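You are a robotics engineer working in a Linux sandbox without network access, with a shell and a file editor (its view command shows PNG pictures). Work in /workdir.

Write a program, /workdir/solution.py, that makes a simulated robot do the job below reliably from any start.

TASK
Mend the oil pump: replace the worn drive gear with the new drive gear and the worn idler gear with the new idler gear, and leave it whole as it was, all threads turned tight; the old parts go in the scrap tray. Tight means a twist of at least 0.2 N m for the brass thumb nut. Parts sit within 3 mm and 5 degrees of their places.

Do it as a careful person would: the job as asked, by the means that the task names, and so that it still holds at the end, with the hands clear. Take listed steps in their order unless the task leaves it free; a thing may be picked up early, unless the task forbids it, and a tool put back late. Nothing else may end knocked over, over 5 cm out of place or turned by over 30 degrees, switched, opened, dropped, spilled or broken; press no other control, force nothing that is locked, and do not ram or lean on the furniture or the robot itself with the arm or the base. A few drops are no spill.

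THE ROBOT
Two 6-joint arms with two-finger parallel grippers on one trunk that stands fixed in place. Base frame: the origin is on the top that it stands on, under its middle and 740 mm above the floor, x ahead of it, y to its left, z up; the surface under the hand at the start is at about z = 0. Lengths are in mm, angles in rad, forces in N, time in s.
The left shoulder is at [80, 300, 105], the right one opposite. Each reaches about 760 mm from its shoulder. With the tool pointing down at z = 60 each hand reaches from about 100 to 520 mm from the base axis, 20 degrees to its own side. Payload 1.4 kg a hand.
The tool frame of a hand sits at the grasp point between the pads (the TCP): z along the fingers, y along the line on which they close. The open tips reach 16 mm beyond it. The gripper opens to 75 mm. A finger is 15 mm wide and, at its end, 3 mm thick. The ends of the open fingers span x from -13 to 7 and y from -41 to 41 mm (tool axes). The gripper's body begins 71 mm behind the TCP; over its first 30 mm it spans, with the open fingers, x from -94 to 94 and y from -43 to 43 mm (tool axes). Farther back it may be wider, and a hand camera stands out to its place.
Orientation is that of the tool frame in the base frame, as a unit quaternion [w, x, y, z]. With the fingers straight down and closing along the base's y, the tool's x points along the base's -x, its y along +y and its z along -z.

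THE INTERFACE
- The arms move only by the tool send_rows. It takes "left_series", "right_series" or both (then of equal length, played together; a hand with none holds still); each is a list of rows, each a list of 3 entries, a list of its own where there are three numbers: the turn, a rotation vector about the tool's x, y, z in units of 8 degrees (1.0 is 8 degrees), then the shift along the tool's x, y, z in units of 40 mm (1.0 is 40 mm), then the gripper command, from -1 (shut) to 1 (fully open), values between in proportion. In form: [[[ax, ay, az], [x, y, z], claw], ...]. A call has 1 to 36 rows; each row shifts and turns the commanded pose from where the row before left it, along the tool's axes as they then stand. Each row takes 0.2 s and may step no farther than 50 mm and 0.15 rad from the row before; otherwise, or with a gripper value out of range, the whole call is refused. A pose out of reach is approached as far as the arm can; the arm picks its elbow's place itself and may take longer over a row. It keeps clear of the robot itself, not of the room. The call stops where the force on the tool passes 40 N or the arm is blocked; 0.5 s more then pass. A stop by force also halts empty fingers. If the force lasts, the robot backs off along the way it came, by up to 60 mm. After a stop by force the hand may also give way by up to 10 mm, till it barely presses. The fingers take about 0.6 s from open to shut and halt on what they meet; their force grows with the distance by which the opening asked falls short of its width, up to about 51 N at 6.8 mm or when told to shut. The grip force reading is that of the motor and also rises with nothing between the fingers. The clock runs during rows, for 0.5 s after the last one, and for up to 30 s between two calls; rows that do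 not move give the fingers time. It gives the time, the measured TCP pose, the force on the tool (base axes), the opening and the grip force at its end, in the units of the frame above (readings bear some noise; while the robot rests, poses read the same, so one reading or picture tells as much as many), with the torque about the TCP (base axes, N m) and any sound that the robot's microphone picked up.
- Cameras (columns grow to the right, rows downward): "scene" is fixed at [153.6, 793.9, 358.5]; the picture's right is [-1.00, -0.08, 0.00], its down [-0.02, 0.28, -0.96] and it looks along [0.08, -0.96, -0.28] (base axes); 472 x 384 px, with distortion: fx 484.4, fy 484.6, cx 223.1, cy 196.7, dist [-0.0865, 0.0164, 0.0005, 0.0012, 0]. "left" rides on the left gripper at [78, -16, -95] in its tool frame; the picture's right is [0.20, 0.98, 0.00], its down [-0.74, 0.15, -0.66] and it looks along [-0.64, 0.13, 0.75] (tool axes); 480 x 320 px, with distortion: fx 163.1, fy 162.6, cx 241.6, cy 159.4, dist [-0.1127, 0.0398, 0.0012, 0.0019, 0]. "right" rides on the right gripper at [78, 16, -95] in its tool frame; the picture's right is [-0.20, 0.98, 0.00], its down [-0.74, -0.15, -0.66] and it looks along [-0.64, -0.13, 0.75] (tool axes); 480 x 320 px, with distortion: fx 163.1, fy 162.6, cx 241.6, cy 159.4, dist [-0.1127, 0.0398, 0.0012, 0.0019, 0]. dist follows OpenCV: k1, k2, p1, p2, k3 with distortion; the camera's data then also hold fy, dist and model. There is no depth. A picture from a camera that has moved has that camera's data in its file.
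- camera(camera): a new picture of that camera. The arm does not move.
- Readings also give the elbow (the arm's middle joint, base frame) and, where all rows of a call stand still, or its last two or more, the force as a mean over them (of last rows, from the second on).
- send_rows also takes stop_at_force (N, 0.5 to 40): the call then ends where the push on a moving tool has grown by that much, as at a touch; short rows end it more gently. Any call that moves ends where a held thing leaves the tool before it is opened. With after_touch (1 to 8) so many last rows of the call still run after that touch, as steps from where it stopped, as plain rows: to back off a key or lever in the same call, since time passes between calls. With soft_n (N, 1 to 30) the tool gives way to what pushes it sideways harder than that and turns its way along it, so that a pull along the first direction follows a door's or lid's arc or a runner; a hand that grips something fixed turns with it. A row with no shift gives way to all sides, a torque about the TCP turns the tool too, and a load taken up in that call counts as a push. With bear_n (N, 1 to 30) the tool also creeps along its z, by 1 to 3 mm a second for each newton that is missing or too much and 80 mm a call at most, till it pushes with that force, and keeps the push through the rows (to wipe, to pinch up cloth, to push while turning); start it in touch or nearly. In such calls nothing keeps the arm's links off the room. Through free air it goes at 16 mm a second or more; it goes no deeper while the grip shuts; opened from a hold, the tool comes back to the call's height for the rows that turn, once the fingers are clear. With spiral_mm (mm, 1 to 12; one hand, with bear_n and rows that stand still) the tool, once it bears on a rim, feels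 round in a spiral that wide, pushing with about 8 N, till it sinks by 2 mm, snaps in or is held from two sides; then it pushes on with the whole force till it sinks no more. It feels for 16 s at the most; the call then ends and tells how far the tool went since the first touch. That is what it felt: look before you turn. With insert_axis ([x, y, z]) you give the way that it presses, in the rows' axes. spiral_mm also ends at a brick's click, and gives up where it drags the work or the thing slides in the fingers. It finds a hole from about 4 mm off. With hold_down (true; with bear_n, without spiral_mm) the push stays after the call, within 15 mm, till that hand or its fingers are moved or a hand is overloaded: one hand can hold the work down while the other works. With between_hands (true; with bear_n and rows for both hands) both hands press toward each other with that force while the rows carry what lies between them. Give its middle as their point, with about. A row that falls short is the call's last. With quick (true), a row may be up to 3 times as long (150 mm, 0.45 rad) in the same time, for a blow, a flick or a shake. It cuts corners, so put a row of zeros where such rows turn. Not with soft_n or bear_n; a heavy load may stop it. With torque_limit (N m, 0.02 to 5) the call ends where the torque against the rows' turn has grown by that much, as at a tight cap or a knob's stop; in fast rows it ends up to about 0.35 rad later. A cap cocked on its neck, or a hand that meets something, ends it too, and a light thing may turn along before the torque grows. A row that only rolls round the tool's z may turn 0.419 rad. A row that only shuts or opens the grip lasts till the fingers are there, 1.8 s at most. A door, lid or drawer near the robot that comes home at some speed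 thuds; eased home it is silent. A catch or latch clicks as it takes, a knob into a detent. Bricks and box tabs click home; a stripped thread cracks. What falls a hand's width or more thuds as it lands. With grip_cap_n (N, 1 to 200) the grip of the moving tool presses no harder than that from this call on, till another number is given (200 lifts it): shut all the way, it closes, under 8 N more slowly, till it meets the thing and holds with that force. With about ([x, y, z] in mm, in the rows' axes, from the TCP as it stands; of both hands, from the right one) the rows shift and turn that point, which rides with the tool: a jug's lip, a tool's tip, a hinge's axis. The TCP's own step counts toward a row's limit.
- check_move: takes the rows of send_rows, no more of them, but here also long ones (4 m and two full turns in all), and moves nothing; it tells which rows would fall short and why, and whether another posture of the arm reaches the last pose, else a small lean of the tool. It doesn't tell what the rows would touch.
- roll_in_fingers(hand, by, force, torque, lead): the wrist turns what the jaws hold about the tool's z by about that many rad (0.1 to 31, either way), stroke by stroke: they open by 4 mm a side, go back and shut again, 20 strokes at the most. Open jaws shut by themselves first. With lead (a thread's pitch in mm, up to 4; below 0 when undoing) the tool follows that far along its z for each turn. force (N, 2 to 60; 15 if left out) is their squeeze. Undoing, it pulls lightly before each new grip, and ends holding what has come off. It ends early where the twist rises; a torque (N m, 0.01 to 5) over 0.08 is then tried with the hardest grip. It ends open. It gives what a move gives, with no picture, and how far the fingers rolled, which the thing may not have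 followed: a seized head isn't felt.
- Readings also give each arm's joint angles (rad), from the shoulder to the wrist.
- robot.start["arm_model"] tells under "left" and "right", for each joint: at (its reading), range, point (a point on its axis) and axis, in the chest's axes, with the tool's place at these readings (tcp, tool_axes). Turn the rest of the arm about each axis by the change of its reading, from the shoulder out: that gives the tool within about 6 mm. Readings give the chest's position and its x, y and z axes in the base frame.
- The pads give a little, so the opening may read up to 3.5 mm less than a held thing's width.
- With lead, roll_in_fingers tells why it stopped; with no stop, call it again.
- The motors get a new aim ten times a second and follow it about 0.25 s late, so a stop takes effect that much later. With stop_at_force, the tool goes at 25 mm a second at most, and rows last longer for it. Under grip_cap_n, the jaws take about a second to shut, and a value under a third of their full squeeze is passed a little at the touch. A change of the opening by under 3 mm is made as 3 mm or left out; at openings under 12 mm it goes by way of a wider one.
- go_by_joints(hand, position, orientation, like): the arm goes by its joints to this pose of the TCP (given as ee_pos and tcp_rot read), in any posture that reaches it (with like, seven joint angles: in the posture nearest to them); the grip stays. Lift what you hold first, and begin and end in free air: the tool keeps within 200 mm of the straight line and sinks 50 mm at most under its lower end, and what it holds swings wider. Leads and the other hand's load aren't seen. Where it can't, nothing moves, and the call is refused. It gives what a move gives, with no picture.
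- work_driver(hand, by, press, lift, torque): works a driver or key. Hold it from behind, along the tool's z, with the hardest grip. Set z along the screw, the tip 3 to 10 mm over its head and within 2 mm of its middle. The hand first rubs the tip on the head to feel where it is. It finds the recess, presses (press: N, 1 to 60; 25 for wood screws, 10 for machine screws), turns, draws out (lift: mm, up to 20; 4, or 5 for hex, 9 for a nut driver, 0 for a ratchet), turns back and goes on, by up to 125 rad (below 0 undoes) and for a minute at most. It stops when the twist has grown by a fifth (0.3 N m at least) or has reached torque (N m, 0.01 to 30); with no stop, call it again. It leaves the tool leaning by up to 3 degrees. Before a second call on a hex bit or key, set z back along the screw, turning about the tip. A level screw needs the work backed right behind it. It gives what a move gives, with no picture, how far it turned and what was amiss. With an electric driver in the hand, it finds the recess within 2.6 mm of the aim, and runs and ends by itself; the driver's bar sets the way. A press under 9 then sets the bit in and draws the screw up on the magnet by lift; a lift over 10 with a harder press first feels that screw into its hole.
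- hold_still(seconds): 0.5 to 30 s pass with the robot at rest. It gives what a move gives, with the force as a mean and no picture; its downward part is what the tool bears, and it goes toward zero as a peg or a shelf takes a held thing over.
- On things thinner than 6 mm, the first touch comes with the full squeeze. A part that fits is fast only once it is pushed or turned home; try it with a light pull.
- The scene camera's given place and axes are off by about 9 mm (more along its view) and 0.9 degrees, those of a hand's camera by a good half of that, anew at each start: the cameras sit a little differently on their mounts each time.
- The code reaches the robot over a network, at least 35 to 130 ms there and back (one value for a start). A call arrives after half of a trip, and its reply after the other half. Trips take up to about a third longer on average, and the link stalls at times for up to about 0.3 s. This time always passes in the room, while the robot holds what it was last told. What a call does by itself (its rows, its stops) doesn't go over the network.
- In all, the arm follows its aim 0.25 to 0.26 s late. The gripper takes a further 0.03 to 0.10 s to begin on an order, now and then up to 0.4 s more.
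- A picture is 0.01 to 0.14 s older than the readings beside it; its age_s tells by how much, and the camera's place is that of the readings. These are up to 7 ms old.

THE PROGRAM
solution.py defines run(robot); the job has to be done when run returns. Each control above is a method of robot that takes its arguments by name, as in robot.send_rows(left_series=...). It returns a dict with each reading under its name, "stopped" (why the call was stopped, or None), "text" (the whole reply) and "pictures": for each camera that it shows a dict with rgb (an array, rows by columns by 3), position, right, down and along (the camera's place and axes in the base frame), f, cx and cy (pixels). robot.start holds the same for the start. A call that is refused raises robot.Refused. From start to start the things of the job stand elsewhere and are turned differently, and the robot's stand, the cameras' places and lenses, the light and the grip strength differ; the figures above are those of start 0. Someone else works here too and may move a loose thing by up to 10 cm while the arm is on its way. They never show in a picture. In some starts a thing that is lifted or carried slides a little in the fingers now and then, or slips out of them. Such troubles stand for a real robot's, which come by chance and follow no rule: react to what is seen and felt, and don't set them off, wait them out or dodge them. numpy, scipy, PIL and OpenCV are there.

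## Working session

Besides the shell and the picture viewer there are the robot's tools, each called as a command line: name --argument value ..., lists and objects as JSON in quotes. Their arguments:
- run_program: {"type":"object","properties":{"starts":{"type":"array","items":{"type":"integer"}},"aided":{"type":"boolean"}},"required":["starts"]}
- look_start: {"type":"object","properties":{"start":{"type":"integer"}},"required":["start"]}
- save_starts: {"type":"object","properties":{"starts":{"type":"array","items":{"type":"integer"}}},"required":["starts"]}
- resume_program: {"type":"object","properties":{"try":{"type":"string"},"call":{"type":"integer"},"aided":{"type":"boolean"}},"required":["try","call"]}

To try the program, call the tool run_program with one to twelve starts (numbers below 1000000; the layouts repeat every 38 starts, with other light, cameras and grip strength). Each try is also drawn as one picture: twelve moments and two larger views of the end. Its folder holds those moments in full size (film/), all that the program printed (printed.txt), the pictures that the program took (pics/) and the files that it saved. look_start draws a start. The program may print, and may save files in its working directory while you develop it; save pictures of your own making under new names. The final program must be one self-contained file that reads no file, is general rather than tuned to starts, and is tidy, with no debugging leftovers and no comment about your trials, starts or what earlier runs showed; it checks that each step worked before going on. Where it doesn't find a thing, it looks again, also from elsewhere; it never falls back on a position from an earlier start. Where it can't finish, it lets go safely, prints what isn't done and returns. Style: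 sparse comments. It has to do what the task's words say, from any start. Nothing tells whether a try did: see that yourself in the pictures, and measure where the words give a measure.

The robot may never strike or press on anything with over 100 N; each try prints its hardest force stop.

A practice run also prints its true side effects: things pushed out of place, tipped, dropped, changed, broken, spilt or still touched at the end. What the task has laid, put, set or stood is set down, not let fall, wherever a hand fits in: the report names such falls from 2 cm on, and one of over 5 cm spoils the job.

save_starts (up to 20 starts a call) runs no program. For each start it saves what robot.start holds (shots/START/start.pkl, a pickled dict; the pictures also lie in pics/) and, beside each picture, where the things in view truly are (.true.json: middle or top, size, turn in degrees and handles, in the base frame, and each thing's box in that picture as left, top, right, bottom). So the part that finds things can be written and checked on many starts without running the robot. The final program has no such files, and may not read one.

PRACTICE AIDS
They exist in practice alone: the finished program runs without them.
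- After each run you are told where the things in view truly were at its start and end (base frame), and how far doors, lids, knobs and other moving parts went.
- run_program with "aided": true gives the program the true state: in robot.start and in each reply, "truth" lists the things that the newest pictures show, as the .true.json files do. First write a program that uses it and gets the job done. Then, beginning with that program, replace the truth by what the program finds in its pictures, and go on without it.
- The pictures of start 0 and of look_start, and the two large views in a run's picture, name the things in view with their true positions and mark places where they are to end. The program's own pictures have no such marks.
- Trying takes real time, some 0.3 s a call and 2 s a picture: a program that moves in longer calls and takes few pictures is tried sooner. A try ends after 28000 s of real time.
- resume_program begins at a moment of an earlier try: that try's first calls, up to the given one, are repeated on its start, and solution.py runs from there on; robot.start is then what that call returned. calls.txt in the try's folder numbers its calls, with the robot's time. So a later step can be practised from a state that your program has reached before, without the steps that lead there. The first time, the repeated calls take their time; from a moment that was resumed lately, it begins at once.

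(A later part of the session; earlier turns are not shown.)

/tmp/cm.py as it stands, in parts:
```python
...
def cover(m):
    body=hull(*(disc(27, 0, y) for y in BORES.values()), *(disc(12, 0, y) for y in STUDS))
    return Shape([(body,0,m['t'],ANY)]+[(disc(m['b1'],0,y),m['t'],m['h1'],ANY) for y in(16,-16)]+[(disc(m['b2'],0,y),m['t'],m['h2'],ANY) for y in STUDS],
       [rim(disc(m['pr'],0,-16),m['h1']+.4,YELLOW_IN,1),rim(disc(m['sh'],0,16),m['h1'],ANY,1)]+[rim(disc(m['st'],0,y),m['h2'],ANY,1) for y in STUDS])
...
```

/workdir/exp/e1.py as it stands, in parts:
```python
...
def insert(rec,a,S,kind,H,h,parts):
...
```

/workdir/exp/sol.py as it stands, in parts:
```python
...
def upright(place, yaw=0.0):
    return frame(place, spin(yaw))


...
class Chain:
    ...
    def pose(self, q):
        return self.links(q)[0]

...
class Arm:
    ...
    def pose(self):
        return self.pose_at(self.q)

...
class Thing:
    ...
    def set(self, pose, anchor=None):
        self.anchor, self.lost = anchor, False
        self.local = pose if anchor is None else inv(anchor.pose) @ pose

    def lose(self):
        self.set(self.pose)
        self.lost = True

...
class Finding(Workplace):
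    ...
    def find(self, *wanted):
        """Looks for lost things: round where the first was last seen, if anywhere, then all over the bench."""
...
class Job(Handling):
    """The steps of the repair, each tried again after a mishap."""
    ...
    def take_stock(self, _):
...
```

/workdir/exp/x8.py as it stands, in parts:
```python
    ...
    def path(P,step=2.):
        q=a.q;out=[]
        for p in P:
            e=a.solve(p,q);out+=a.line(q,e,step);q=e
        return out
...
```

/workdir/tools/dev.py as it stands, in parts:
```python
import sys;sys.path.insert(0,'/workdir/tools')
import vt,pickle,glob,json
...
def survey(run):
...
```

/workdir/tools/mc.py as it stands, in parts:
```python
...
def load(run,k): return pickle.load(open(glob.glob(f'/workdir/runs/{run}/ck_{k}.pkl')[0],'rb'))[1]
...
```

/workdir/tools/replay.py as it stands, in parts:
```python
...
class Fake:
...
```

View /workdir/view/a.png

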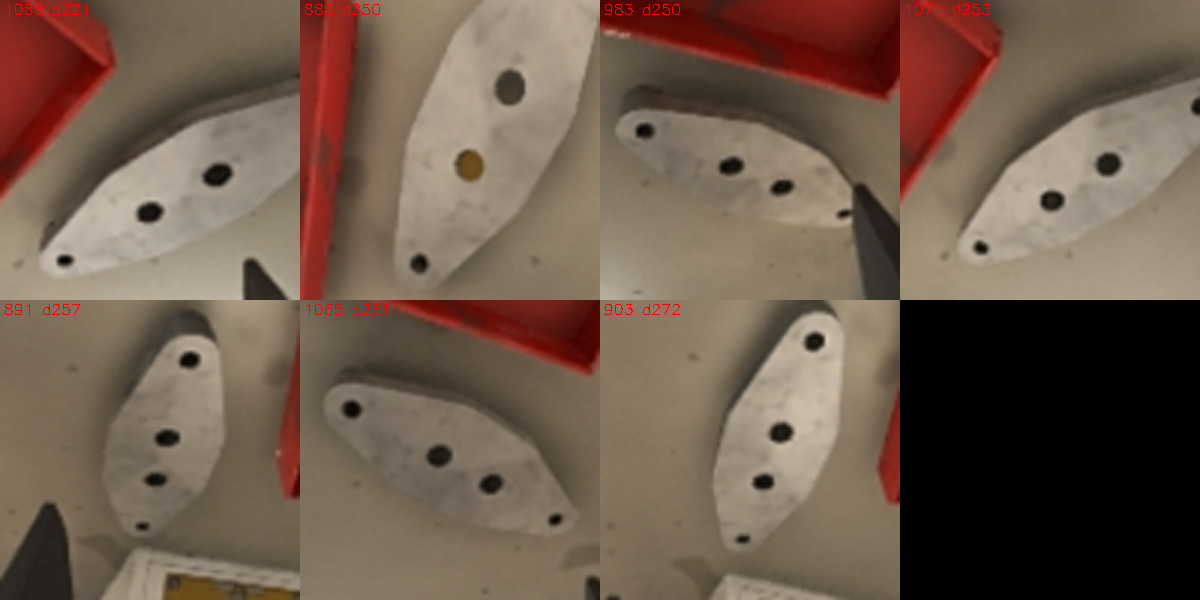

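```bash
cd /workdir && sed -n 1,290p src/d_arm.py
```

```text
# ---------------------------------------------------------------- arms

SIDES = ("left", "right")
JOINTS = [0, 1, 3, 4, 5, 6]
DOWN = np.diag([-1.0, 1.0, -1.0])
OPEN = 75.0


def pointing(place, heading, lean=0.0):
    """A tool pose with the fingers down, the camera looking toward heading, the fingers leaning that way."""
    return frame(place, spin(heading) @ rot([0, -lean, 0]) @ DOWN)


class Chain:
    """An arm's joints."""

    def __init__(self, model, chest):
        self.rest, self.limits = np.array(model["at"])[JOINTS], np.array(model["range"])[JOINTS].T
        self.points, self.axes = np.array(model["point"])[JOINTS] + chest, unit(np.array(model["axis"])[JOINTS])
        u, _, v = np.linalg.svd(np.array(model["tool_axes"]).T)
        self.tool = frame(np.add(model["tcp"], chest), u @ v)
        self.foot = self.points[0] * [1, 1, 0]

    def links(self, q):
        """The tool's pose, and a point on and the direction of each joint's axis."""
        turned, moved, points, axes = np.eye(3), np.zeros(3), np.empty((6, 3)), np.empty((6, 3))
        for i, angle in enumerate(q - self.rest):
            points[i], axes[i] = turned @ self.points[i] + moved, turned @ self.axes[i]
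            turned = turned @ rot(self.axes[i] * angle)
            moved = points[i] - turned @ self.points[i]
        return frame(moved, turned) @ self.tool, points, axes

    def pose(self, q):
        return self.links(q)[0]

    def jacobian(self, q):
        pose, points, axes = self.links(q)
        return pose, np.vstack([np.cross(axes, pose[:3, 3] - points).T, axes.T])

    def seed(self, goal):
        wrist = apply(goal, apply(inv(self.tool), self.points[5])) - self.foot
        tool = self.points[5] - self.foot
        q = np.array([self.rest[0], 0.3, 1.4, 1.3, np.pi / 2, 0.0])
        q[0] += self.axes[0, 2] * wrap(np.arctan2(wrist[1], wrist[0]) - np.arctan2(tool[1], tool[0]))
        pose, _, axes = self.links(q)
        q[5] = axes[5, 2] * wrap(np.arctan2(*goal[1::-1, 1]) - np.arctan2(*pose[1::-1, 1]))
        return q

    def solve(self, goal, q=None, spare=0.005):
        """Joint angles for a pose. At the joints' limits the place is kept and the tool leans."""
        low, high = self.limits[0] + spare, self.limits[1] - spare
        q = (self.seed(goal) if q is None else q).clip(low, high)
        weights = np.array([1, 1, 1, 20, 20, 20.0])
        for _ in range(40):
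            pose, jacobian = self.jacobian(q)
            error, jacobian, free = gap(pose, goal) * weights, jacobian * weights[:, None], np.ones(6, bool)
            for _ in range(3):
                part = jacobian * free
                step = np.linalg.solve(part.T @ part + 0.5 * np.eye(6), part.T @ error)
                stuck = ((q <= low) & (step < 0)) | ((q >= high) & (step > 0))
                if not stuck.any():
                    break
                free &= ~stuck
            size = np.abs(step).max()
            q = (q + step * min(1, 0.3 / max(size, 1e-9))).clip(low, high)
            if size < 1e-4:
                break
        return q


class Shot(Picture):
    """A hand camera's picture. Its pose follows what is known of the arm."""

    def taken(self, arm):
        self.arm, self.q, self.width = arm, arm.q, arm.width
        return self.refresh()

    def refresh(self):
        self.tool = self.arm.pose_at(self.q)
        self.pose = self.tool @ self.arm.mount
        self.hand = [(Finger, self.tool @ at) for at in Finger.poses(self.width)]
        return self


class Arm:
    """Moves one arm by true poses: it allows for the readings' errors and leads the joints over their friction."""

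    DRAG = np.array([9, 4, 19, 27, 23, 21]) * 1e-3
    DRAG_BY_REACH = np.array([0, 7e-5, 0, 0, 0, 0])
    STIFFNESS = 85e3

    def __init__(self, robot, side):
        self.robot, self.side = robot, side
        self.chain = Chain(robot.start["arm_model"][side], np.array(robot.start["chest position"]))
        self.errors = np.zeros(6)
        self.tool_error = np.eye(4)
        self.trim, self.load = np.zeros((2, 6)), 0.0
        self.opening = OPEN
        self.q = self.chain.rest
        self.note(robot.start)
        self.aim = self.origin = self.chain.pose(self.q)
        self.goal = self.q
        self.given_mount = inv(self.aim) @ Picture(robot.start["pictures"][side]).pose
        self.mount = self.given_mount

    def note(self, reply):
        self.reply = reply
        w, x, y, z = reply[self.side + "_tcp_rot"]
        read = frame(reply[self.side + "_ee_pos"], Rotation.from_quat([x, y, z, w]).as_matrix())
        angles = np.array(reply[self.side + "_joint angles"])[JOINTS]
        self.q = (self.chain.solve(read, angles, -0.1) + angles) / 2
        self.width, self.twist = reply[self.side + "_width"], reply[self.side + "_torque"][2]
        return reply

    def pose_at(self, q):
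        return self.chain.pose(q + self.errors) @ self.tool_error

    @property
    def pose(self):
        return self.pose_at(self.q)

    def solve(self, goal, q=None, spare=0.03):
        """Joint readings for a true pose."""
        q = self.chain.solve(goal @ inv(self.tool_error), None if q is None else q + self.errors, -0.1)
        for _ in range(2):
            read = self.chain.pose(q - self.errors)
            read[:3, 3] += goal[:3, 3] - self.pose_at(q - self.errors)[:3, 3]
            q = self.chain.solve(read, q - self.errors, spare) + self.errors
        return q - self.errors

    def reach(self, points):
        return norm((points - self.chain.foot)[..., :2], axis=-1)

    def bearing(self, point):
        return np.arctan2(*(point - self.chain.foot)[1::-1])

    def sweep(self, start, end, step):
        """Joint readings along a straight line of the joints."""
        distance = norm(gap(self.chain.pose(start), self.chain.pose(end))[:3])
        count = int(max(1.1 * distance / step, np.abs(end - start).max() / min(0.13, step / 120))) + 1
        return list(np.linspace(start, end, count + 1)[1:])

    def line(self, start, end, step):
        """Joint readings along a straight line of the tool."""
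        a, b = self.chain.pose(start)[:3, 3], self.chain.pose(end)[:3, 3]
        count = max(1, int(np.ceil(max(norm(b - a) / step, np.abs(end - start).max() / min(0.13, step / 80)))))
        path = []
        for share in np.arange(1, count) / count:
            q = start + share * (end - start)
            path.append(self.chain.solve(frame(a + share * (b - a), self.chain.pose(q)[:3, :3]), q, 0.02))
        return path + [end]

    def row(self, aim, step):
        shift, turn = step.reshape(2, 3) @ aim[:3, :3]
        return [(turn / rad(8)).round(6).tolist(), (shift / 40).round(6).tolist(), 2 * self.opening / OPEN - 1]

    def allows(self, poses):
        """Whether the robot's own check lets the tool come through true poses to the last of them."""
        path = [*np.linspace(self.q, self.solve(poses[0]), 12)[1:], *map(self.solve, poses[1:])]
        aims = [self.aim, *map(self.chain.pose, path[:-1]), self.aim_for(path[-1], np.sign(path[-1] - path[-2]))]
        rows = [self.row(a, gap(a, b)) for a, b in zip(aims, aims[1:])]
        return f" {len(rows)} (" not in self.robot.check_move(**{self.side + "_series": rows})["text"]

    def send(self, steps, spare=2, **options):
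        """Plays aims (poses) and openings (numbers); spare of them may be out of reach. False if it was stopped."""
        rows, marks, longest = [], [], 3 if options.get("quick") else 1
        for index, aim in enumerate(steps):
            if np.isscalar(aim):
                self.opening, aim = aim, self.aim
            step = gap(self.aim, aim)
            count = int(max(norm(step[:3]) / 49, norm(step[3:]) / 0.147) / longest) + 1
            for _ in range(count):
                rows.append(self.row(self.aim, step / count))
                marks.append((steps[index + 1:], self.opening))
                self.aim = nudged(self.aim, step / count)
        for first in range(0, len(rows), 36):
            reply = self.note(self.robot.send_rows(**{self.side + "_series": rows[first:first + 36]}, **options))
            short = re.search(r"out of reach\D*(\d+)", reply["text"])
            if reply["stopped"] or short:
                self.aim = self.chain.pose(self.q)
                self.relax()
                self.reply = reply
                if reply["stopped"] or not spare:
                    return False
                rest, self.opening = marks[first + int(short[1]) - 1]
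                return bool(rest) and self.send(rest, spare - 1, **options)
        return True

    def aim_for(self, q, way=np.zeros(6)):
        """The aim that brings joints moving that way to rest at q."""
        lever = self.chain.jacobian(q)[1][2]
        lead = way * (self.DRAG + self.DRAG_BY_REACH * np.abs(lever)) + lever * self.load / self.STIFFNESS
        lead += np.select([way < 0, way > 0], self.trim, self.trim.mean(0))
        return self.chain.pose((q + lead).clip(self.chain.limits[0] + 0.004, self.chain.limits[1] - 0.004))

    def follow(self, path, learn=False, ease=True, **options):
        """Plays joint readings and openings, then eases the aim to where no joint creeps."""
        begin, at, way, steps = self.q, self.q, np.zeros(6), []
        for q in path:
            if np.isscalar(q):
                steps.append(q)
                continue
            moving = np.abs(q - at) > 0.0012
            way, at, self.goal = np.where(moving, np.sign(q - at), way), np.where(moving, q, at), q
            steps.append(self.aim_for(at, way))
        if ease:
            steps += [steps[-1], self.aim_for(self.goal)]
        done = self.send(steps, **options)
        if done and learn:
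            far = np.abs(self.q - begin) > 0.02
            self.trim += 0.15 * (self.goal - self.q).clip(-0.006, 0.006) * np.array([way < 0, way > 0]) * far
        return done

    def through(self, poses, step, start=None):
        """Joint readings along straight lines through true poses."""
        path = [self.q if start is None else start]
        for pose in poses:
            near = norm(gap(self.pose_at(path[-1]), pose)[3:]) < 0.8
            path += self.line(path[-1], self.solve(pose, path[-1] if near else None), step)
        return path[1:]

    def move(self, goal, step=40.0, **options):
        return self.follow(self.through([goal], step), learn=True, **options)

    def press(self, poses, step=2.0, **options):
        """Moves through poses that may lie beyond what the tool touches."""
        return self.follow(self.through(poses, step), ease=False, **options)

    def settle(self, goal, within, point=(0, 0, 0), rise=6.0):
        """Comes down to a pose until a point of the tool is close. Returns the shift that the goal needed."""
        shift = np.zeros(3)
        for attempt in range(5):
            if attempt:
                shift -= 0.7 * miss.clip(-4, 4)
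                self.move(shifted(goal, shift + rise * UP), 8)
            self.move(shifted(goal, shift), 5)
            miss = apply(self.pose, point) - apply(goal, point)
            if norm(miss * [1, 1, 0.5]) < within:
                break
        return shift

    def relax(self):
        """Sets the aim anew to where the arm is."""
        for aim in (self.aim_for(self.q), self.chain.pose(self.q)):
            x, y, z, w = Rotation.from_matrix(aim[:3, :3]).as_quat()
            try:
                self.note(self.robot.go_by_joints(hand=self.side, position=aim[:3, 3].tolist(),
                                                  orientation=[w, x, y, z],
                                                  like=list(self.reply[self.side + "_joint angles"])))
            except self.robot.Refused:
                continue
            self.aim = aim
            return

    def grip(self, opening, **options):
        return self.send([opening], **options)

    def look(self):
        shot = Shot(self.robot.camera(camera=self.side)["pictures"][self.side])
        self.q = self.chain.solve(shot.pose @ inv(self.given_mount), self.q, -0.1)
        return shot.taken(self)

    def links(self, q, count=6):
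        """Balls (centre, radius) round the arm from its foot up to a joint."""
        joints = self.chain.links(q + self.errors)[1][:count]
        return np.vstack([beads(a, b, 45, 45) for a, b in zip([self.chain.foot, *joints], joints)])

    def find_mount(self, openings=(OPEN, 45.0, 20.0)):
        """Finds where the camera truly sits from the fingers in its picture."""
        pictures = []
        for opening in openings:
            self.grip(opening)
            pictures.append((self.look(), self.width))
            pictures[-1][0].pose = self.given_mount
        steps = np.arange(-18, 18.1, 1.5)
        shifts, score = np.array(list(itertools.product(steps, repeat=3))), 0
        for picture, width in pictures:
            edges = Finger.outline(width, picture.eye)[::4]
            normals, pixels = edges.in_picture(picture)[1], picture.project(edges.points + shifts[:, None])
            light = np.ascontiguousarray(picture.maps[..., 0])
            rise = picture.read(pixels + 2 * normals, light) - picture.read(pixels - 2 * normals, light)
            score += rise.clip(-0.2, 0.4).mean(1)
        views = [(p, lambda pose, p=p, w=w: Finger.outline(w, apply(inv(pose), p.eye))) for p, w in pictures]
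        fit = fit_edges(frame(shifts[score.argmax()]), views, spread_of(6, 0.5))
        self.mount = inv(fit.pose) @ self.given_mount
        return fit.support
```

```bash
cd /workdir && sed -n 30,112p src/a_geometry.py; grep -n "class Finger" -A62 src/c_shapes.py; grep -n "^def recognise" -A110 src/f_search.py
```

```text
    """A thing is nowhere to be seen."""


# ---------------------------------------------------------------- poses

def rot(vector):
    return cv2.Rodrigues(np.asarray(vector, float))[0]


def rotvec(m):
    axis = np.array([m[2, 1] - m[1, 2], m[0, 2] - m[2, 0], m[1, 0] - m[0, 1]])
    size, cosine = norm(axis), m[0, 0] + m[1, 1] + m[2, 2] - 1
    if cosine < -1.9:
        return Rotation.from_matrix(m).as_rotvec()
    return axis * np.arctan2(size, cosine) / max(size, 1e-12)


def frame(place=(0, 0, 0), axes=None):
    pose = np.eye(4)
    pose[:3, 3] = place
    if axes is not None:
        pose[:3, :3] = axes
    return pose


def spin(angle):
    return rot([0, 0, angle])


def upright(place, yaw=0.0):
    return frame(place, spin(yaw))


def yaw_of(pose):
    return np.arctan2(pose[1, 0] - pose[0, 1], pose[0, 0] + pose[1, 1])


def tilt_of(pose):
    return np.arccos(np.clip(pose[2, 2], -1, 1))


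def wrap(angle, period=2 * np.pi):
    return (angle + period / 2) % period - period / 2


def apply(pose, points):
    return np.asarray(points, float) @ pose[:3, :3].T + pose[:3, 3]


def shifted(pose, by):
    return frame(by) @ pose


def nudged(pose, step):
    """The pose shifted by step[:3] and turned about its own origin by step[3:], both in outer axes."""
    return frame(pose[:3, 3] + step[:3], rot(step[3:]) @ pose[:3, :3])


def gap(start, end):
    """The step that nudges start onto end."""
    return np.r_[end[:3, 3] - start[:3, 3], rotvec(end[:3, :3] @ start[:3, :3].T)]


def unit(vectors):
    return vectors / np.maximum(norm(vectors, axis=-1, keepdims=True), 1e-9)


def cross_matrix(v):
    return np.array([[0, -v[2], v[1]], [v[2], 0, -v[0]], [-v[1], v[0], 0]])


def beads(start, end, first, last):
    """Balls (centre, radius) along a line, their radius going from first to last."""
    count = int(norm(np.subtract(end, start)) / (0.35 * (first + last))) + 2
    return np.linspace([*start, first], [*end, last], count)


def carried(pose, balls):
    return np.c_[apply(pose, balls[:, :3]), balls[:, 3]]


def grid(*axes):
    return np.stack(np.meshgrid(*axes, indexing="ij"), -1).astype(float)
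119:class Finger:
120-    """The finger on the +y side of the tool, its pad at y = 0."""
121-
122-    Z = np.array([14.7, 6.7, -1.3, -7.3, -16.3, -31.3, -43.3, -62.0, -75.0])
123-    OUTER = np.array([2.68, 4.18, 5.64, 6.48, 9.12, 15.54, 20.5, 27.0, 27.0])
124-    INNER = np.array([0.0, 0.17, 0.26, 0.69, 1.27, 2.21, 3.07, 4.0, 4.0])
125-    BACK = np.array([-4.0, -12.3, -19.3, -24.8, -33.2, -46.9, -58.5, -100.0, -100.0])
126-    FRONT = 6.2
127-    TIP = np.r_[np.c_[BACK, 0 * Z, Z][:4], [[FRONT, 0, Z[0]]]]
128-    low, high = np.array([-100.0, -0.5, -75.0]), np.array([8.0, 29.0, 16.0])
129-
130-    @classmethod
131-    def holds(cls, points):
132-        x, y, z = np.moveaxis(points, -1, 0)
133-        outer, inner, back = (np.interp(-z, -cls.Z, side) for side in (cls.OUTER, cls.INNER, cls.BACK))
134-        return (x < cls.FRONT + 1.5) & (x > back - 1.5) & (y > inner - 0.5) & (y < outer + 1.5)
135-
136-    @classmethod
137-    def poses(cls, width):
138-        return [frame([0, side * width / 2, 0], np.diag([1.0, side, 1.0])) for side in (1, -1)]
139-
140-    @classmethod
141-    def outline(cls, width, eye):
142-        """The edges of both fingers against the bench, in the tool's frame."""
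143-        z, parts = cls.Z[:7], []
144-        for side, pose in zip((1, -1), cls.poses(width)):
145-            lines = [Edges.line(np.c_[cls.FRONT + 0 * z, cls.OUTER[:7], z], [0, 1, 0], DARK_IN, 1.5),
146-                     Edges.line([[cls.FRONT, 0.5, z[0]], [cls.FRONT, 2.2, z[0]]], UP, DARK_IN, 0.8)]
147-            if width / 2 - side * eye[1] > 12:
148-                lines.append(Edges.line(np.c_[cls.BACK[:7], cls.INNER[:7], z], [0, -1, 0], DARK_IN, 1.5))
149-            parts.append(Edges.join(lines).moved(pose))
150-        return Edges.join(parts)
151-
152-
153-@lru_cache
154-def hand_balls(width):
155-    """Balls (centre, radius) that fill the hand, in the tool's frame."""
156-    parts = [beads([x, -24, -91], [x, 24, -91], 22, 22) for x in (-75, -55, -35, -15)]
157-    parts += [beads([-44, 0, -110], [-44, 0, -170], 35, 35), beads([-84, 0, -166], [-44, 0, -240], 45, 45),
158-              beads([0, 0, -140], [60, 0, -135], 14, 14), beads([90, -22, -110], [90, 22, -110], 20, 20)]
159-    for z in (14, 11, 8, 4.5, 1, -3, -7, -12, -18, -25, -33, -43, -55, -66):
160-        outer, inner, back = (np.interp(-z, -Finger.Z, side) for side in (Finger.OUTER, Finger.INNER, Finger.BACK))
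161-        r = (outer - inner) / 2
162-        row = beads([Finger.FRONT - r, inner + r, z], [max(back, -94) + r, inner + r, z], 1.5 * r, 1.5 * r)
163-        parts += [carried(at, np.c_[row[:, :3], np.full(len(row), r)]) for at in Finger.poses(width)]
164-    return np.vstack(parts)
165-
166-
167-def visible(picture, edges, others):
168-    """Which of these edges show, with others (shape, pose) and the picture's own hand about."""
169-    shown = picture.shows(picture.project(edges.points))
170-    for shape, pose in list(others) + picture.hand:
171-        index = np.flatnonzero(shown)
172-        shown[index] = ~hidden(edges.points[index], picture.eye, shape, pose)
173-    return shown
174-
175-
176-def view_of(picture, parts, others=()):
177-    """A view for fit_edges of parts (shape, pose in the fitted frame) among others (shape, pose)."""
178-
179-    def edges(pose):
180-        placed = [(shape, pose @ inner) for shape, inner in parts]
181-        local = Edges.join([shape.edges(apply(inv(at), picture.eye)).moved(inner)
205:def recognise(thing, place, shots, others, tilts, rivals):
206-    """The poses, one for each shot, at which a thing resting near a place, clear of rivals, explains the shots best."""
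207-    parts, depth = placed(thing.parts, frame(-thing.middle)), 28 if place[2] > 20 else 4
208-    offsets = grid(np.arange(-26, 27, 2), np.arange(-26, 27, 2), np.arange(-depth, depth + 1, 4)).reshape(-1, 3)
209-    shifts = [shot.project(place + 15 * UP + offsets) - shot.project(place + 15 * UP) for shot in shots]
210-    odds = -0.004 * norm(offsets[:, :2], axis=1)
211-    odds -= sum(norm((place + offsets - at)[:, :2], axis=1) < thing.spacing for at in rivals)
212-    tries = []
213-    for axes in attitudes(thing, tilts):
214-        pose = thing.resting(place, axes) @ frame(thing.middle)
215-        score = odds + sum(shot.read(shift + 45, heat(shot, view_of(shot, parts)[1](pose).moved(pose), 45))
216-                           for shot, shift in zip(shots, shifts))
217-        tries.append((score.max(), shifted(pose, offsets[score.argmax()])))
218-    views = [view_of(shot, parts, others) for shot in shots]
219-    fits = [fit_in_all(guess, views) for _, guess in sorted(tries, key=lambda pair: -pair[0])[:8]]
220-    return [pose @ frame(-thing.middle) for pose in max(fits, key=lambda poses: joint_likeness(poses, views))]
221-
222-
223-SHAFT_SIGN = {"drive": 0.5, "idler": 0.2}  # as much as the shaft of a lying gear shows in three shots
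224-
225-
226-def end_signs(thing, pose, shot, others):
227-    """How much a shot speaks for each kind alike (rows), as it is or overturned (columns)."""
228-    signs = np.zeros((2, 2))
229-    for j, at in enumerate((pose, thing.overturned(pose))):
230-        if thing.kind == "cover":
231-            pixels = shot.project(apply(at, PLUG))
232-            signs[:, j] = (shot.read(pixels, yellow(shot)) * shot.shows(pixels)).mean()
233-        if thing.kind == "nut":
234-            view = view_of(shot, NUT, others)
235-            at = fit_edges(at, [view], spread_of(2.5, 2), (3, 2, 1.5, 1.5)).pose
236-            signs[:, j] = likeness(at, view) * (1 - 0.1 * at[2, 2])  # brass on brass shows poorly
237-        for i, parts in enumerate(GEARS.values() if thing.kind in GEARS else ()):
238-            edges = view_of(shot, parts[1:], others + placed(parts[:1], pose))[1](at).moved(at)
239-            if len(edges):
240-                signs[i, j] = (agreement(shot, *edges.in_picture(shot)) - 0.25).sum() / 100
241-    return signs
242-
243-
244-def speak_against(signs, margin):
245-    return signs[:, 1].max() > signs[:, 0].max() + margin
246-
247-
248-def stands_out(thing, pose, shot, others):
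249-    """How much more detail a shot shows on a thing than round it."""
250-    own, known = (silhouette(shapes, shot.size[::-1], shot.project) for shapes in (placed(thing.parts, pose), others))
251-    away = (room_round(own) / CELL - 2) * norm(shot.eye - pose[:3, 3]) / shot.focal[0]
252-    ring, detail = (away > 1.5) & (away < 10) & ~known, texture(shot)
253-    return detail[own].mean() - detail[ring].mean() if own.any() and ring.any() else 0.0
254-
255-
256-def judge(thing, poses, shots, others):
257-    """How sure it is that the shots show a thing at these poses: (likeness to spare, thing, pose, end signs)."""
258-    signs = sum(end_signs(thing, pose, shot, others) for pose, shot in zip(poses, shots))
259-    if speak_against(signs, 0.1):
260-        poses, signs = list(map(thing.overturned, poses)), signs[:, ::-1]
261-    own = signs[int(thing.kind == "idler"), 0]
262-    doubt = min(signs.max() - own, 0.1)
263-    if abs(poses[0][2, 2]) < 0.99 and thing.kind in GEARS:
264-        relief = np.mean([stands_out(thing, pose, shot, others) for pose, shot in zip(poses, shots)])
265-        doubt += 0.1 + 0.12 * np.clip(1 - own / SHAFT_SIGN[thing.kind], 0, 1) - np.clip(relief - 0.48, -0.03, 0.12)
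266-    elif abs(poses[0][2, 2]) < 0.99:
267-        doubt += 0.05 if thing.kind == "nut" else 0.1
268-    core = np.c_[disc(9)[::4], np.full(12, thing.middle[2])]
269-    hue = np.mean([shot.read(shot.project(apply(pose, core)), thing.hue(shot)) for pose, shot in zip(poses, shots)])
270-    doubt += 0.5 * max(0.7 - hue, 0)
271-    like = joint_likeness(poses, [view_of(shot, thing.parts, others) for shot in shots])
272-    return like - thing.like - 0.02 - doubt, thing, poses[-1], signs
```

```bash
cd /workdir && cat > /tmp/s1.py <<'EOF'
import sys;sys.path.insert(0,'/workdir/tools')
from replay import *
import time
j=Job(Fake('071_start1081'));j.robot.hi=130;t=time.time()
j.take_stock(None);print('stock',time.time()-t,j.survey.pose[:3,3],j.tray.pose[:3,3],[p[:3,3] for p in j.leaflet])
pickle.dump(dict(mounts=[a.mount for a in j.arms],state=j.survey.state,spread=j.survey.spread,leaf=j.leaflet,plain=j.plain,busy=j.busy,tray=j.tray.pose,new=[g.pose for g in j.new]),open('/workdir/exp/state_1081.pkl','wb'))
for g in j.new: g.set(j.survey.pose@g.seat,j.survey)
for g,p in zip(j.worn,([240,-307],[240,-373])): g.set(upright([*p,4]),j.tray)
for n,p in zip(j.nuts,([300,-99],[358,-210])): n.set(upright([*p,0]))
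j.robot.lo,j.robot.hi=840,1200
j.cover.set(upright([340,-438,0]));j.cover.lose();j.find(j.cover);print(j.cover.pose)
EOF
python3 /tmp/s1.py 2>&1 | cut -c1-220 | tail -30; python3 - <<'EOF'
import pickle
s=pickle.load(open('/workdir/shots/1081/start.pkl','rb'));print(s['arm_model']['right']['range'])
EOF
```

```text
 identify [80. 68.  0.]
   judge new drive gear [67, 71, 74] off [3, 2, 2] spare 0.20 like [0.4  0.34 0.77] [82. 68. 23.] tilt 2 [-0.05 -0.18  0.18 -0.02]
   judge new idler gear [67, 71, 74] off [3, 2, 2] spare 0.33 like [0.48 0.4  0.74] [82. 68. 23.] tilt 2 [-0.05 -0.18  0.18 -0.02]
 identify [ 4. 96.  0.]
   judge new drive gear [79, 84, 88] off [4, 4, 2] spare 0.31 like [0.41 0.37 0.77] [ 1. 87. 24.] tilt 2 [ 0.15 -0.13  0.02 -0.01]
stock 11.911680459976196 [ 172.78 -103.33    0.  ] [ 241.63 -340.     -8.34] [array([ 420., -180.,    0.])]
 identify [ 308. -440.    0.]
   judge cover [959, 965, 973] off [87, 95, 87] spare -0.09 like [0.19 0.26 0.23] [ 313. -451.    8.] tilt 5 [0. 0. 0. 0.]
   judge cover [959, 965, 973] off [87, 95, 87] spare 0.44 like [0.7  0.73 0.86] [ 341. -441.    6.] tilt 177 [0. 0. 0. 0.]
[[  -0.27    0.96   -0.01  341.09]
 [   0.96    0.27   -0.04 -440.16]
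 [  -0.04   -0.02   -1.     16.29]
 [   0.      0.      0.      1.  ]]
[[-2.58309, 3.01942], [-1.53589, 2.05949], [0.0, 0.0], [0.03491, 3.05433], [-1.53589, 1.53589], [0.03491, 3.10669], [-2.05949, 2.05949]]
```

```bash
cd /workdir && sed -n 1,118p src/c_shapes.py; grep -n "^def attitudes" -B2 -A40 src/f_search.py; grep -n "^def fit_resting" -A16 src/*.py; grep -n "^def likeness" -A16 src/*.py
```

```text
# ---------------------------------------------------------------- shapes

def disc(radius, x=0.0, y=0.0):
    a = np.linspace(0, 2 * np.pi, 48, endpoint=False)
    return np.c_[x + radius * np.cos(a), y + radius * np.sin(a)]


def box(x0, x1, y0, y1):
    return np.array([[x0, y0], [x1, y0], [x1, y1], [x0, y1]], float)


def hull(*outlines):
    return cv2.convexHull(np.vstack(outlines).astype(np.float32))[:, 0].astype(float)


def rim(outline, z, kind=ANY, spacing=2.0):
    closed = np.vstack([outline, outline[:1]])
    return Edges.line(np.c_[closed, np.full(len(closed), z)], None, kind, spacing)


class Shape:
    """Upright prisms (outline, foot, top, kind of its outline or None), further rims, and holes (outline, floor)."""

    GRID = 0.25

    def __init__(self, prisms, rims=(), holes=(), spacing=1.5):
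        self.prisms, self.rims = prisms, list(rims)
        self.ends = [(rim(outline, z, kind, spacing), outward) for outline, foot, top, kind in prisms
                     if kind is not None for z, outward in ((top, 1), (foot, -1))]
        self.solids = [(rim(hull(outline), 0, spacing=6), foot, top) for outline, foot, top, _ in prisms]
        self.hollows = [(rim(outline, 0, spacing=6), floor) for outline, floor in holes]
        self.cloud = np.vstack([side.points + z * UP for side, *ends in self.solids for z in ends])
        corners = np.vstack([p[0] for p in prisms])
        self.low = np.r_[corners.min(0) - 2, min(p[1] for p in prisms)]
        self.high = np.r_[corners.max(0) + 2, max(p[2] for p in prisms)]
        cells = tuple(np.ceil((self.high - self.low)[1::-1] / self.GRID).astype(int) + 1)
        self.foot, self.top = np.full(cells, 1e3, np.float32), np.full(cells, -1e3, np.float32)
        for outline, foot, top, _ in prisms:
            inside = self.raster(outline)
            self.foot[inside] = np.minimum(self.foot[inside], foot)
            self.top[inside] = np.maximum(self.top[inside], top)
        for outline, floor in holes:
            inside = self.raster(outline)
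            self.top[inside] = np.minimum(self.top[inside], floor)
        kernel = cv2.getStructuringElement(cv2.MORPH_ELLIPSE, (5, 5))
        self.top, self.foot = cv2.erode(self.top, kernel) - 0.3, cv2.dilate(self.foot, kernel) - 0.01

    def raster(self, outline):
        mask = np.zeros(self.top.shape, np.uint8)
        cv2.fillPoly(mask, [np.round((outline - self.low[:2]) / self.GRID * 16).astype(np.int32)], 1, shift=4)
        return mask > 0

    def holds(self, points):
        i = ((points[..., 0] - self.low[0]) / self.GRID + 0.5).clip(0, self.top.shape[1] - 1).astype(int)
        j = ((points[..., 1] - self.low[1]) / self.GRID + 0.5).clip(0, self.top.shape[0] - 1).astype(int)
        return (points[..., 2] < self.top[j, i]) & (points[..., 2] > self.foot[j, i])

    def distance(self, points):
        """About how far points are from the shape, below 0 inside it."""
        def beyond(side):
            return (points @ side.outward.T - (side.points * side.outward).sum(1)).max(1)

        least = np.inf
        for side, foot, top in self.solids:
            across, above = beyond(side), np.maximum(foot - points[:, 2], points[:, 2] - top)
            least = np.minimum(least, np.hypot(across.clip(0), above.clip(0)) + np.maximum(across, above).clip(None, 0))
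        for side, floor in self.hollows:
            least = np.maximum(least, np.minimum(-beyond(side), points[:, 2] - floor))
        return least

    def edges(self, eye):
        """Rims, and the upright lines where flanks turn away from the eye."""
        parts = list(self.rims)
        for edges, outward in self.ends:
            flank = ((eye - edges.points) * edges.outward).sum(1) > 0
            face = (eye[2] - edges.points[0, 2]) * outward > 0
            parts.append(edges[flank | face if edges.kind[0] == ANY else flank ^ face])
        for outline, foot, top, kind in self.prisms:
            if kind is None:
                continue
            sides = np.roll(outline, -1, 0) - outline
            normals = unit(sides[:, ::-1] * [1, -1])
            facing = ((eye[:2] - outline) * normals).sum(1) > 0
            convex = (np.roll(normals, 1, 0) * sides).sum(1) < 0
            for i in np.flatnonzero((facing != np.roll(facing, 1)) & convex):
                ends = [[*outline[i], foot + 0.7], [*outline[i], top - 0.7]]
                parts.append(Edges.line(ends, [*(normals[i] + normals[i - 1]), 0], kind, 1.5))
        return Edges.join(parts)


def clearance(balls, shapes):
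    """The least distance from balls (centre, radius) to shapes (shape, pose), up to 40."""
    least = 40.0
    for shape, pose in shapes:
        local = apply(inv(pose), balls[:, :3])
        near = norm(np.maximum(shape.low - local, local - shape.high).clip(0), axis=1) - balls[:, 3] < least
        if near.any():
            least = min(least, (shape.distance(local[near]) - balls[near, 3]).min())
    return least


def hidden(points, eye, shape, pose):
    """Which points a shape at that pose hides from the eye."""
    back = inv(pose)
    points, eye = apply(back, points), apply(back, eye)
    ray = eye - points
    ray[np.abs(ray) < 1e-6] = 1e-6
    a, b = (shape.low - points) / ray, (shape.high - points) / ray
    enter, leave = np.minimum(a, b).max(1).clip(0), np.maximum(a, b).min(1).clip(None, 1)
    result = np.zeros(len(points), bool)
    through = np.flatnonzero(leave > enter)
    if len(through):
        at = enter[through, None] + (leave - enter)[through, None] * np.linspace(0, 1, 70) ** 1.5
        result[through] = shape.holds(points[through, None] + at[..., None] * ray[through, None]).any(1)
    return result


161-
162-
163:def attitudes(thing, tilts):
164-    """Axes that a thing may have at these tilts, some degrees apart."""
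165-    spins = {"nut": [0.0], "cover": rad(np.arange(0, 360, 12))}.get(thing.kind, np.arange(3) * TOOTH / 3)
166-    for tilt in rad(tilts):
167-        count = max(round((16 if thing.kind == "cover" else 26) * np.sin(tilt)), 1)
168-        for yaw, own in itertools.product(np.arange(count) * 2 * np.pi / count, spins):
169-            yield spin(yaw) @ rot([0, tilt, 0]) @ spin(own)
170-
171-
172-def heat(picture, edges, span):
173-    """The likeness of edges for each shift by up to span pixels, spread a little to allow for the camera's error."""
174-    if len(edges) < 10:
175-        return np.zeros((1, 1), np.float32)
176-    pixels, normals = edges.in_picture(picture)
177-    corner = pixels.round().min(0)
178-    columns, rows = (pixels.round() - corner).astype(int).T
179-    pattern = np.zeros((rows.max() + 1, columns.max() + 1, 2), np.float32)
180-    pattern[rows, columns] = doubled(normals) / max(len(edges), 40)
181-    patch = cv2.warpAffine(picture.grain, np.c_[np.eye(2), span - corner], np.add(pattern.shape[1::-1], 2 * span))
182-    result = cv2.matchTemplate(patch, pattern, cv2.TM_CCORR)
183-    for loss in (0.0, 0.01, 0.01, 0.02, 0.02, 0.02, 0.02, 0.02):
184-        result = np.maximum(result, cv2.dilate(result, None) - loss)
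185-    return result
186-
187-
188-def fit_in_all(pose, views):
189-    """Fits one attitude to several views, each of which may show the place a little differently. A pose for each."""
190-    poses = [slide(pose, view, 8) for view in views]
191-    for turn, reaches in ((6, (3, 2.5)), (4, (2.5, 2)), (2, (2, 1.5)), (0.1, (1.5,))):
192-        spread = spread_of(2.5, turn)
193-        fits = [fit_edges(pose, [view], spread, reaches) for pose, view in zip(poses, views)]
194-        weights = [inv(inv(fit.information + inv(spread))[3:, 3:]) for fit in fits]
195-        mean = np.linalg.solve(sum(weights), sum(w @ gap(poses[0], fit.pose)[3:] for w, fit in zip(weights, fits)))
196-        poses = [frame(fit.pose[:3, 3], rot(mean) @ poses[0][:3, :3]) for fit in fits]
197-    return poses
198-
199-
200-def joint_likeness(poses, views):
201-    split = norm(np.ptp([pose[:2, 3] for pose in poses], axis=0))
202-    return np.mean(list(map(likeness, poses, views))) - 0.01 * max(split - 14, 0)
203-
src/f_search.py:153:def fit_resting(pose, view, doubt):
src/f_search.py-154-    """Fits a thing that rests on something level, its place known to about doubt."""
src/f_search.py-155-    tipped, turn = abs(pose[2, 2]) < 0.997, min(1.5 * doubt, 5)
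src/f_search.py-156-    spread = spread_of([doubt, doubt, min(doubt, 3)], [0.5 + 1.5 * tipped, 0.5 + 1.5 * tipped, turn])
src/f_search.py-157-    spread[3:, 3:] += tipped * np.outer(pose[:3, 2], pose[:3, 2]) * rad(turn) ** 2
src/f_search.py-158-    if doubt > 3:
src/f_search.py-159-        pose = slide(pose, view, 2.5 * doubt)
src/f_search.py-160-    return fit_edges(pose, [view], spread, (3, 2.5, 2, 1.5, 1.5))
src/f_search.py-161-
src/f_search.py-162-
src/f_search.py-163-def attitudes(thing, tilts):
src/f_search.py-164-    """Axes that a thing may have at these tilts, some degrees apart."""
src/f_search.py-165-    spins = {"nut": [0.0], "cover": rad(np.arange(0, 360, 12))}.get(thing.kind, np.arange(3) * TOOTH / 3)
src/f_search.py-166-    for tilt in rad(tilts):
src/f_search.py-167-        count = max(round((16 if thing.kind == "cover" else 26) * np.sin(tilt)), 1)
src/f_search.py-168-        for yaw, own in itertools.product(np.arange(count) * 2 * np.pi / count, spins):
src/f_search.py-169-            yield spin(yaw) @ rot([0, tilt, 0]) @ spin(own)
src/b_vision.py:194:def likeness(pose, view):
src/b_vision.py-195-    """How well a picture's edges run along those of a view: near 0 by chance, 1 at best."""
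src/b_vision.py-196-    edges = view[1](pose).moved(pose)
src/b_vision.py-197-    return agreement(view[0], *edges.in_picture(view[0])).sum() / max(len(edges), 40) if len(edges) else 0.0
src/b_vision.py-198-
src/b_vision.py-199-
src/b_vision.py-200-def slide(pose, view, reach):
src/b_vision.py-201-    """The pose, moved across the line of sight by up to reach, at which a view's edges show best."""
src/b_vision.py-202-    picture, edges = view[0], view[1](pose).moved(pose)
src/b_vision.py-203-    if len(edges) < 10:
src/b_vision.py-204-        return pose
src/b_vision.py-205-    edges = edges[::1 + len(edges) // 300]
src/b_vision.py-206-    pixels, normals = edges.in_picture(picture)
src/b_vision.py-207-    middle = edges.points.mean(0)
src/b_vision.py-208-    centre, depth = picture.project(middle), (middle - picture.eye) @ picture.pose[:3, 2]
src/b_vision.py-209-    span = int(reach * picture.focal[0] / depth) + 1
src/b_vision.py-210-    steps = np.linspace(-span, span, min(2 * span + 1, 41))
```

```bash
cd /workdir && cat tools/mc.py; cat tools/ed.py; cat exp/dbg.py | head -90; cat tools/build.py; cp -r src src_071
```

```text
"""mc.py RUN step kind n seed: how often the planner finds a first move for a randomly dropped thing."""
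import sys;sys.path.insert(0,'/workdir/exp')
import sol,harness,pickle,glob,time
from sol import *
np.set_printoptions(precision=1,suppress=True,linewidth=190)
class Stop(Exception): pass
Shape.hollows=[];Workplace.leeway=0.0
def load(run,k): return pickle.load(open(glob.glob(f'/workdir/runs/{run}/ck_{k}.pkl')[0],'rb'))[1]
def fresh(j):
    for t in j.things:
        vars(t).update(KINDS[t.kind]._asdict());t.failed=[];t.dots=np.c_[t.cloud,0*t.cloud[:,0]]
    return j
def sample(j,t,rng):
    lev=j.levels()
    while True:
        p=j.survey.pose[:3,3]+np.r_[rng.normal(0,110,2),0];cell=tuple(((p-BENCH[0,0])[:2]/CELL).round().astype(int))
        if p[0]<30 or norm(p[:2]-j.survey.pose[:2,3])>260: continue
        tilt=rng.choice({'nut':[0,90,180],'drive':[90,90,120],'idler':[90,90,38],'cover':[0]}[t.kind])
        pose=t.resting(np.r_[p[:2],lev[cell]],spin(rng.uniform(0,6.28))@rot([0,rad(tilt),0]))
        pts=np.c_[apply(pose,t.cloud),np.zeros(len(t.cloud))]
        if lev[cell]<20 and clearance(pts,j.shapes(t))>-.5 and min(a.reach(p) for a in j.arms)>90 and clearance(pts,[(s,at@frame(-20*np.array([1,0,0]))) for s,at in j.fixtures[1:]])>0: return pose,tilt
def plan(j,t,step):
    "Plays the planning with perfect moves; returns the moves."
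    moves=[]
    def take(s,thing,g):
        moves.append(f'{g.arm.side[0]}{g.hold.width:.0f}/{g.lean}/{g.roll}/{g.rise}');thing.origin=thing.pose;thing.hold=g.hold
        thing.anchor,thing.local=g.arm,inv(thing.tool(g))@thing.pose
        if sys._getframe(1).f_code.co_name=='fetch': raise Stop
        return g.arm
    def put(s,arm,pose,anchor=None):
        thing=s.held_by(arm)
        if pose is None: raise Trouble('no place')
        tilt=np.degrees(tilt_of(pose));moves.append(f'->{tilt:.0f}')
        if tilt<30: pose=upright(pose[:3,3]*[1,1,0],yaw_of(pose))
        thing.set(pose)
    Handling.take,Handling.put=take,put
    try: step(t)
    except Stop: return True,moves
    except Trouble as e: return False,moves+[str(e)]
if __name__=='__main__':
    run,k,n=sys.argv[1],int(sys.argv[2]),int(sys.argv[3]);rng=np.random.default_rng(int(sys.argv[4]) if len(sys.argv)>4 else 0)
    ok=0;t0=time.time()
    for i in range(n):
        j=fresh(load(run,k));_,step,t=j.steps()[k]
        pose,tilt=sample(j,t,rng);t.set(pose);p=t.place
        r,moves=plan(j,t,step);ok+=r
        if not r or '-v' in sys.argv: print(run[9:],t.name,p,tilt,round(np.degrees(np.arctan2(*pose[1::-1,2]))),r,*moves)
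    print(run,t.name,ok,'of',n,f'{(time.time()-t0)/n:.0f}s each')
def sub(p,a,b,n=1):
    p='/workdir/'+p;s=open(p).read();assert s.count(a)>=1,(p,a);open(p,'w').write(s.replace(a,b) if n==0 else s.replace(a,b,n))
def between(p,a,b,new):
    p='/workdir/'+p;s=open(p).read();i=s.index(a);j=s.index(b,i) if b else len(s);open(p,'w').write(s[:i]+new+s[j:])
"""Development only: logs the job's inner steps."""
import sol,harness,time,os,sys
from sol import *
from harness import *
def R(): return harness.REC
OUT=[]
_oi=Picture.__init__
def _pi(s,raw,pose=None): _oi(s,raw,pose);s.rgb=np.asarray(raw['rgb'])
Picture.__init__=_pi
Arm.force=property(lambda a:np.array(a.reply[a.side+'_force']))
def log(*a):
    r=R();t=r.last['time_s'] if r.last else 0
    s=f'[{r.n} {t:.0f}] '+' '.join(str(x) for x in a)
    open('log.txt','a').write(s+'\n')
def P(pose): return np.r_[pose[:3,3],np.degrees(pose[:2,2]),np.degrees(yaw_of(pose))].round(1)
def truth(thing):
    key={'nut':'nut','cover':'cover','tray':'tray'}.get(thing.kind,thing.name)
    L=[t for t in getattr(R(),'raw_truth',[]) if key in t['name'] and 'centre' in t]
    if not L: return ''
    t=min(L,key=lambda t:norm(np.array(t['centre'][:2])-thing.pose[:2,3]))
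    return f"T{t['centre'][:2]} z{t['foot_top_z'][0]} y{t['yaw']} t{t['tilt']}"
def wrap_m(cls,name,after=None,before=None):
    o=getattr(cls,name)
    def f(*a,**k):
        if before: before(*a,**k)
        t=time.time();r=o(*a,**k)
        if after: after(r,time.time()-t,*a,**k)
        return r
    setattr(cls,name,f)
STATE={}
def keep(r,t,arm):
    j=STATE.get('job');rec=R()
    import cv2
    rec.keep(STATE.get('step',''),r,q=r.q,side=arm.side,width=r.width,tool=r.tool,
             things=[(x.name,x.kind,x.pose,x.lost,type(x.anchor).__name__) for x in j.things],pump=j.survey.pose if j.survey else None)
    rec.shots[-1]['truth']=None
wrap_m(Arm,'look',keep)
LIKES=[]
ol=sol.likeness
def lk(p,v): r=ol(p,v);LIKES.append(r);return r
sol.likeness=lk
def L():
    s=' '.join(f'{x:.2f}' for x in LIKES[-4:]);LIKES.clear();return s
N=lambda:f'#{len(R().shots)-1}'
o_s=Survey.sight
def sg(s,shot,*a,**k):
    b=shot.refresh().tool.copy();r=o_s(s,shot,*a,**k)
    if STATE['job'].survey: log('  pump',N(),f'{r:.2f}',(gap(b,shot.tool)*DEG).round(1))
    return r
Survey.sight=sg
o_h=Finding.sight
def hs(j,arm,thing,doubt):
    b=thing.pose;LIKES.clear()
    try: return o_h(j,arm,thing,doubt)
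    finally:
        if thing.anchor is not j.survey: log('  sight',N(),thing.name,L(),P(thing.pose),'d',(thing.pose-b)[:3,3].round(1),truth(thing))
Finding.sight=hs
o_hh=Finding.sight_held
def hh(j,shot):
    arm=shot.arm;t=j.held_by(arm);b=t.local;LIKES.clear();o_hh(j,shot);log('  held',N(),L(),t.local[:3,3].round(1),'d',(gap(b,t.local)*DEG).round(1),'at',P(t.pose),'w',arm.width,truth(t))
Finding.sight_held=hh
o_r=sol.recognise
def rg(thing,place,shots,others,tilts,*a):
    t=time.time();r=o_r(thing,place,shots,others,tilts,*a);STATE['rec']=(place,len(tilts),f'{time.time()-t:.1f}s');return r
sol.recognise=rg
o_j=sol.judge
def jg(thing,poses,shots,others):
    LIKES.clear();r=o_j(thing,poses,shots,others)
    log('  judge',N(),thing.name,*STATE['rec'],f'spare {r[0]:.2f}',np.round(LIKES,2),apply(r[2],thing.middle).round(0),'tilt',round(np.degrees(tilt_of(r[2]))),r[3].ravel());return r
sol.judge=jg
wrap_m(Finding,'find',lambda r,t,j,*w:log(' FOUND',[(x.name,x.place.round(0),round(np.degrees(tilt_of(x.pose))),type(x.anchor).__name__,truth(x)) for x in w]))
wrap_m(Finding,'search_pump',lambda r,t,j,thing,*a:log(' search_pump',N(),thing.name,'lost' if thing.lost else P(thing.local),f'{max(LIKES or [0]):.2f}',truth(thing)),lambda *a:LIKES.clear())
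wrap_m(Job,'sort_gears',lambda r,t,j:log(' sort',r,[g.signs.ravel() for g in j.new]))
wrap_m(Handling,'choose',lambda r,t,j,thing,*a:log(' choose',thing.name,r and (r.arm.side,round(r.turn,2),r.lean,round(r.hold.width),r.rise,r.roll,r.skew),f'{t:.1f}s'))
wrap_m(Handling,'put',before=lambda j,arm,pose,*a:log(' put',arm.side,pose is not None and (P(pose),round(np.degrees(tilt_of(pose))))))
wrap_m(Handling,'let_go',before=lambda j,arm,*a:log(' let go',P(j.held_by(arm).pose),arm.force))
wrap_m(Handling,'close_on',lambda r,t,j,thing,g:log(' closed',thing.name,g.arm.width,(apply(inv(g.arm.pose)@thing.pose,g.hold.height*UP)-PINCH).round(1)))
wrap_m(Job,'strokes',lambda r,t,j,arm,nut:log('  strokes',arm.side,np.round(r,1)))
wrap_m(Job,'comes_off',lambda r,t,j,arm:log('  pull',r,arm.pose[2,3].round(1),arm.force))
def pressed(r,t,arm,poses,*a,**k):
    j=STATE['job'];h=j.held_by(arm)
    if h and h.seat is not None and norm(j.over_seat(h)[:2,3])<20: log('   press',P(j.over_seat(h)),arm.force)
wrap_m(Arm,'press',pressed)
def sent(r,t,arm,*a,**k):
    if not r: log('   STOP',arm.side,P(arm.pose),arm.force,arm.reply[arm.side+'_torque'],extra(arm.reply)[-230:])
    elif 'heard' in arm.reply['text'] or 'sound' in arm.reply['text']: log('   SOUND',extra(arm.reply)[-200:])
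wrap_m(Arm,'send',sent)
wrap_m(Job,'tighten',lambda r,t,j,arm,nut,*a:log('  tighten',r,[e[3][arm.side+'_torque'][2] for e in R().log[-10:] if e[1]=='send_rows']))
wrap_m(Job,'regrip',before=lambda j,arm,nut,*a:log('   stroke end',arm.twist,arm.force,'grip',arm.reply[arm.side+'_grip_force'],arm.width,'z',nut.local[2,3].round(1),truth(nut)))
o_fe=sol.fit_edges
import glob,sys
src=''.join(open(f).read() for f in sorted(glob.glob('/workdir/src/*.py')))
open('/workdir/exp/sol.py','w').write(src)
if len(sys.argv)>1:
    if sys.argv[1]=='final': open('/workdir/solution.py','w').write(src)
    else: open('/workdir/solution.py','w').write(f"import sys\nsys.path.insert(0,'/workdir/exp')\n"+open(f'/workdir/exp/{sys.argv[1]}.py').read())
```

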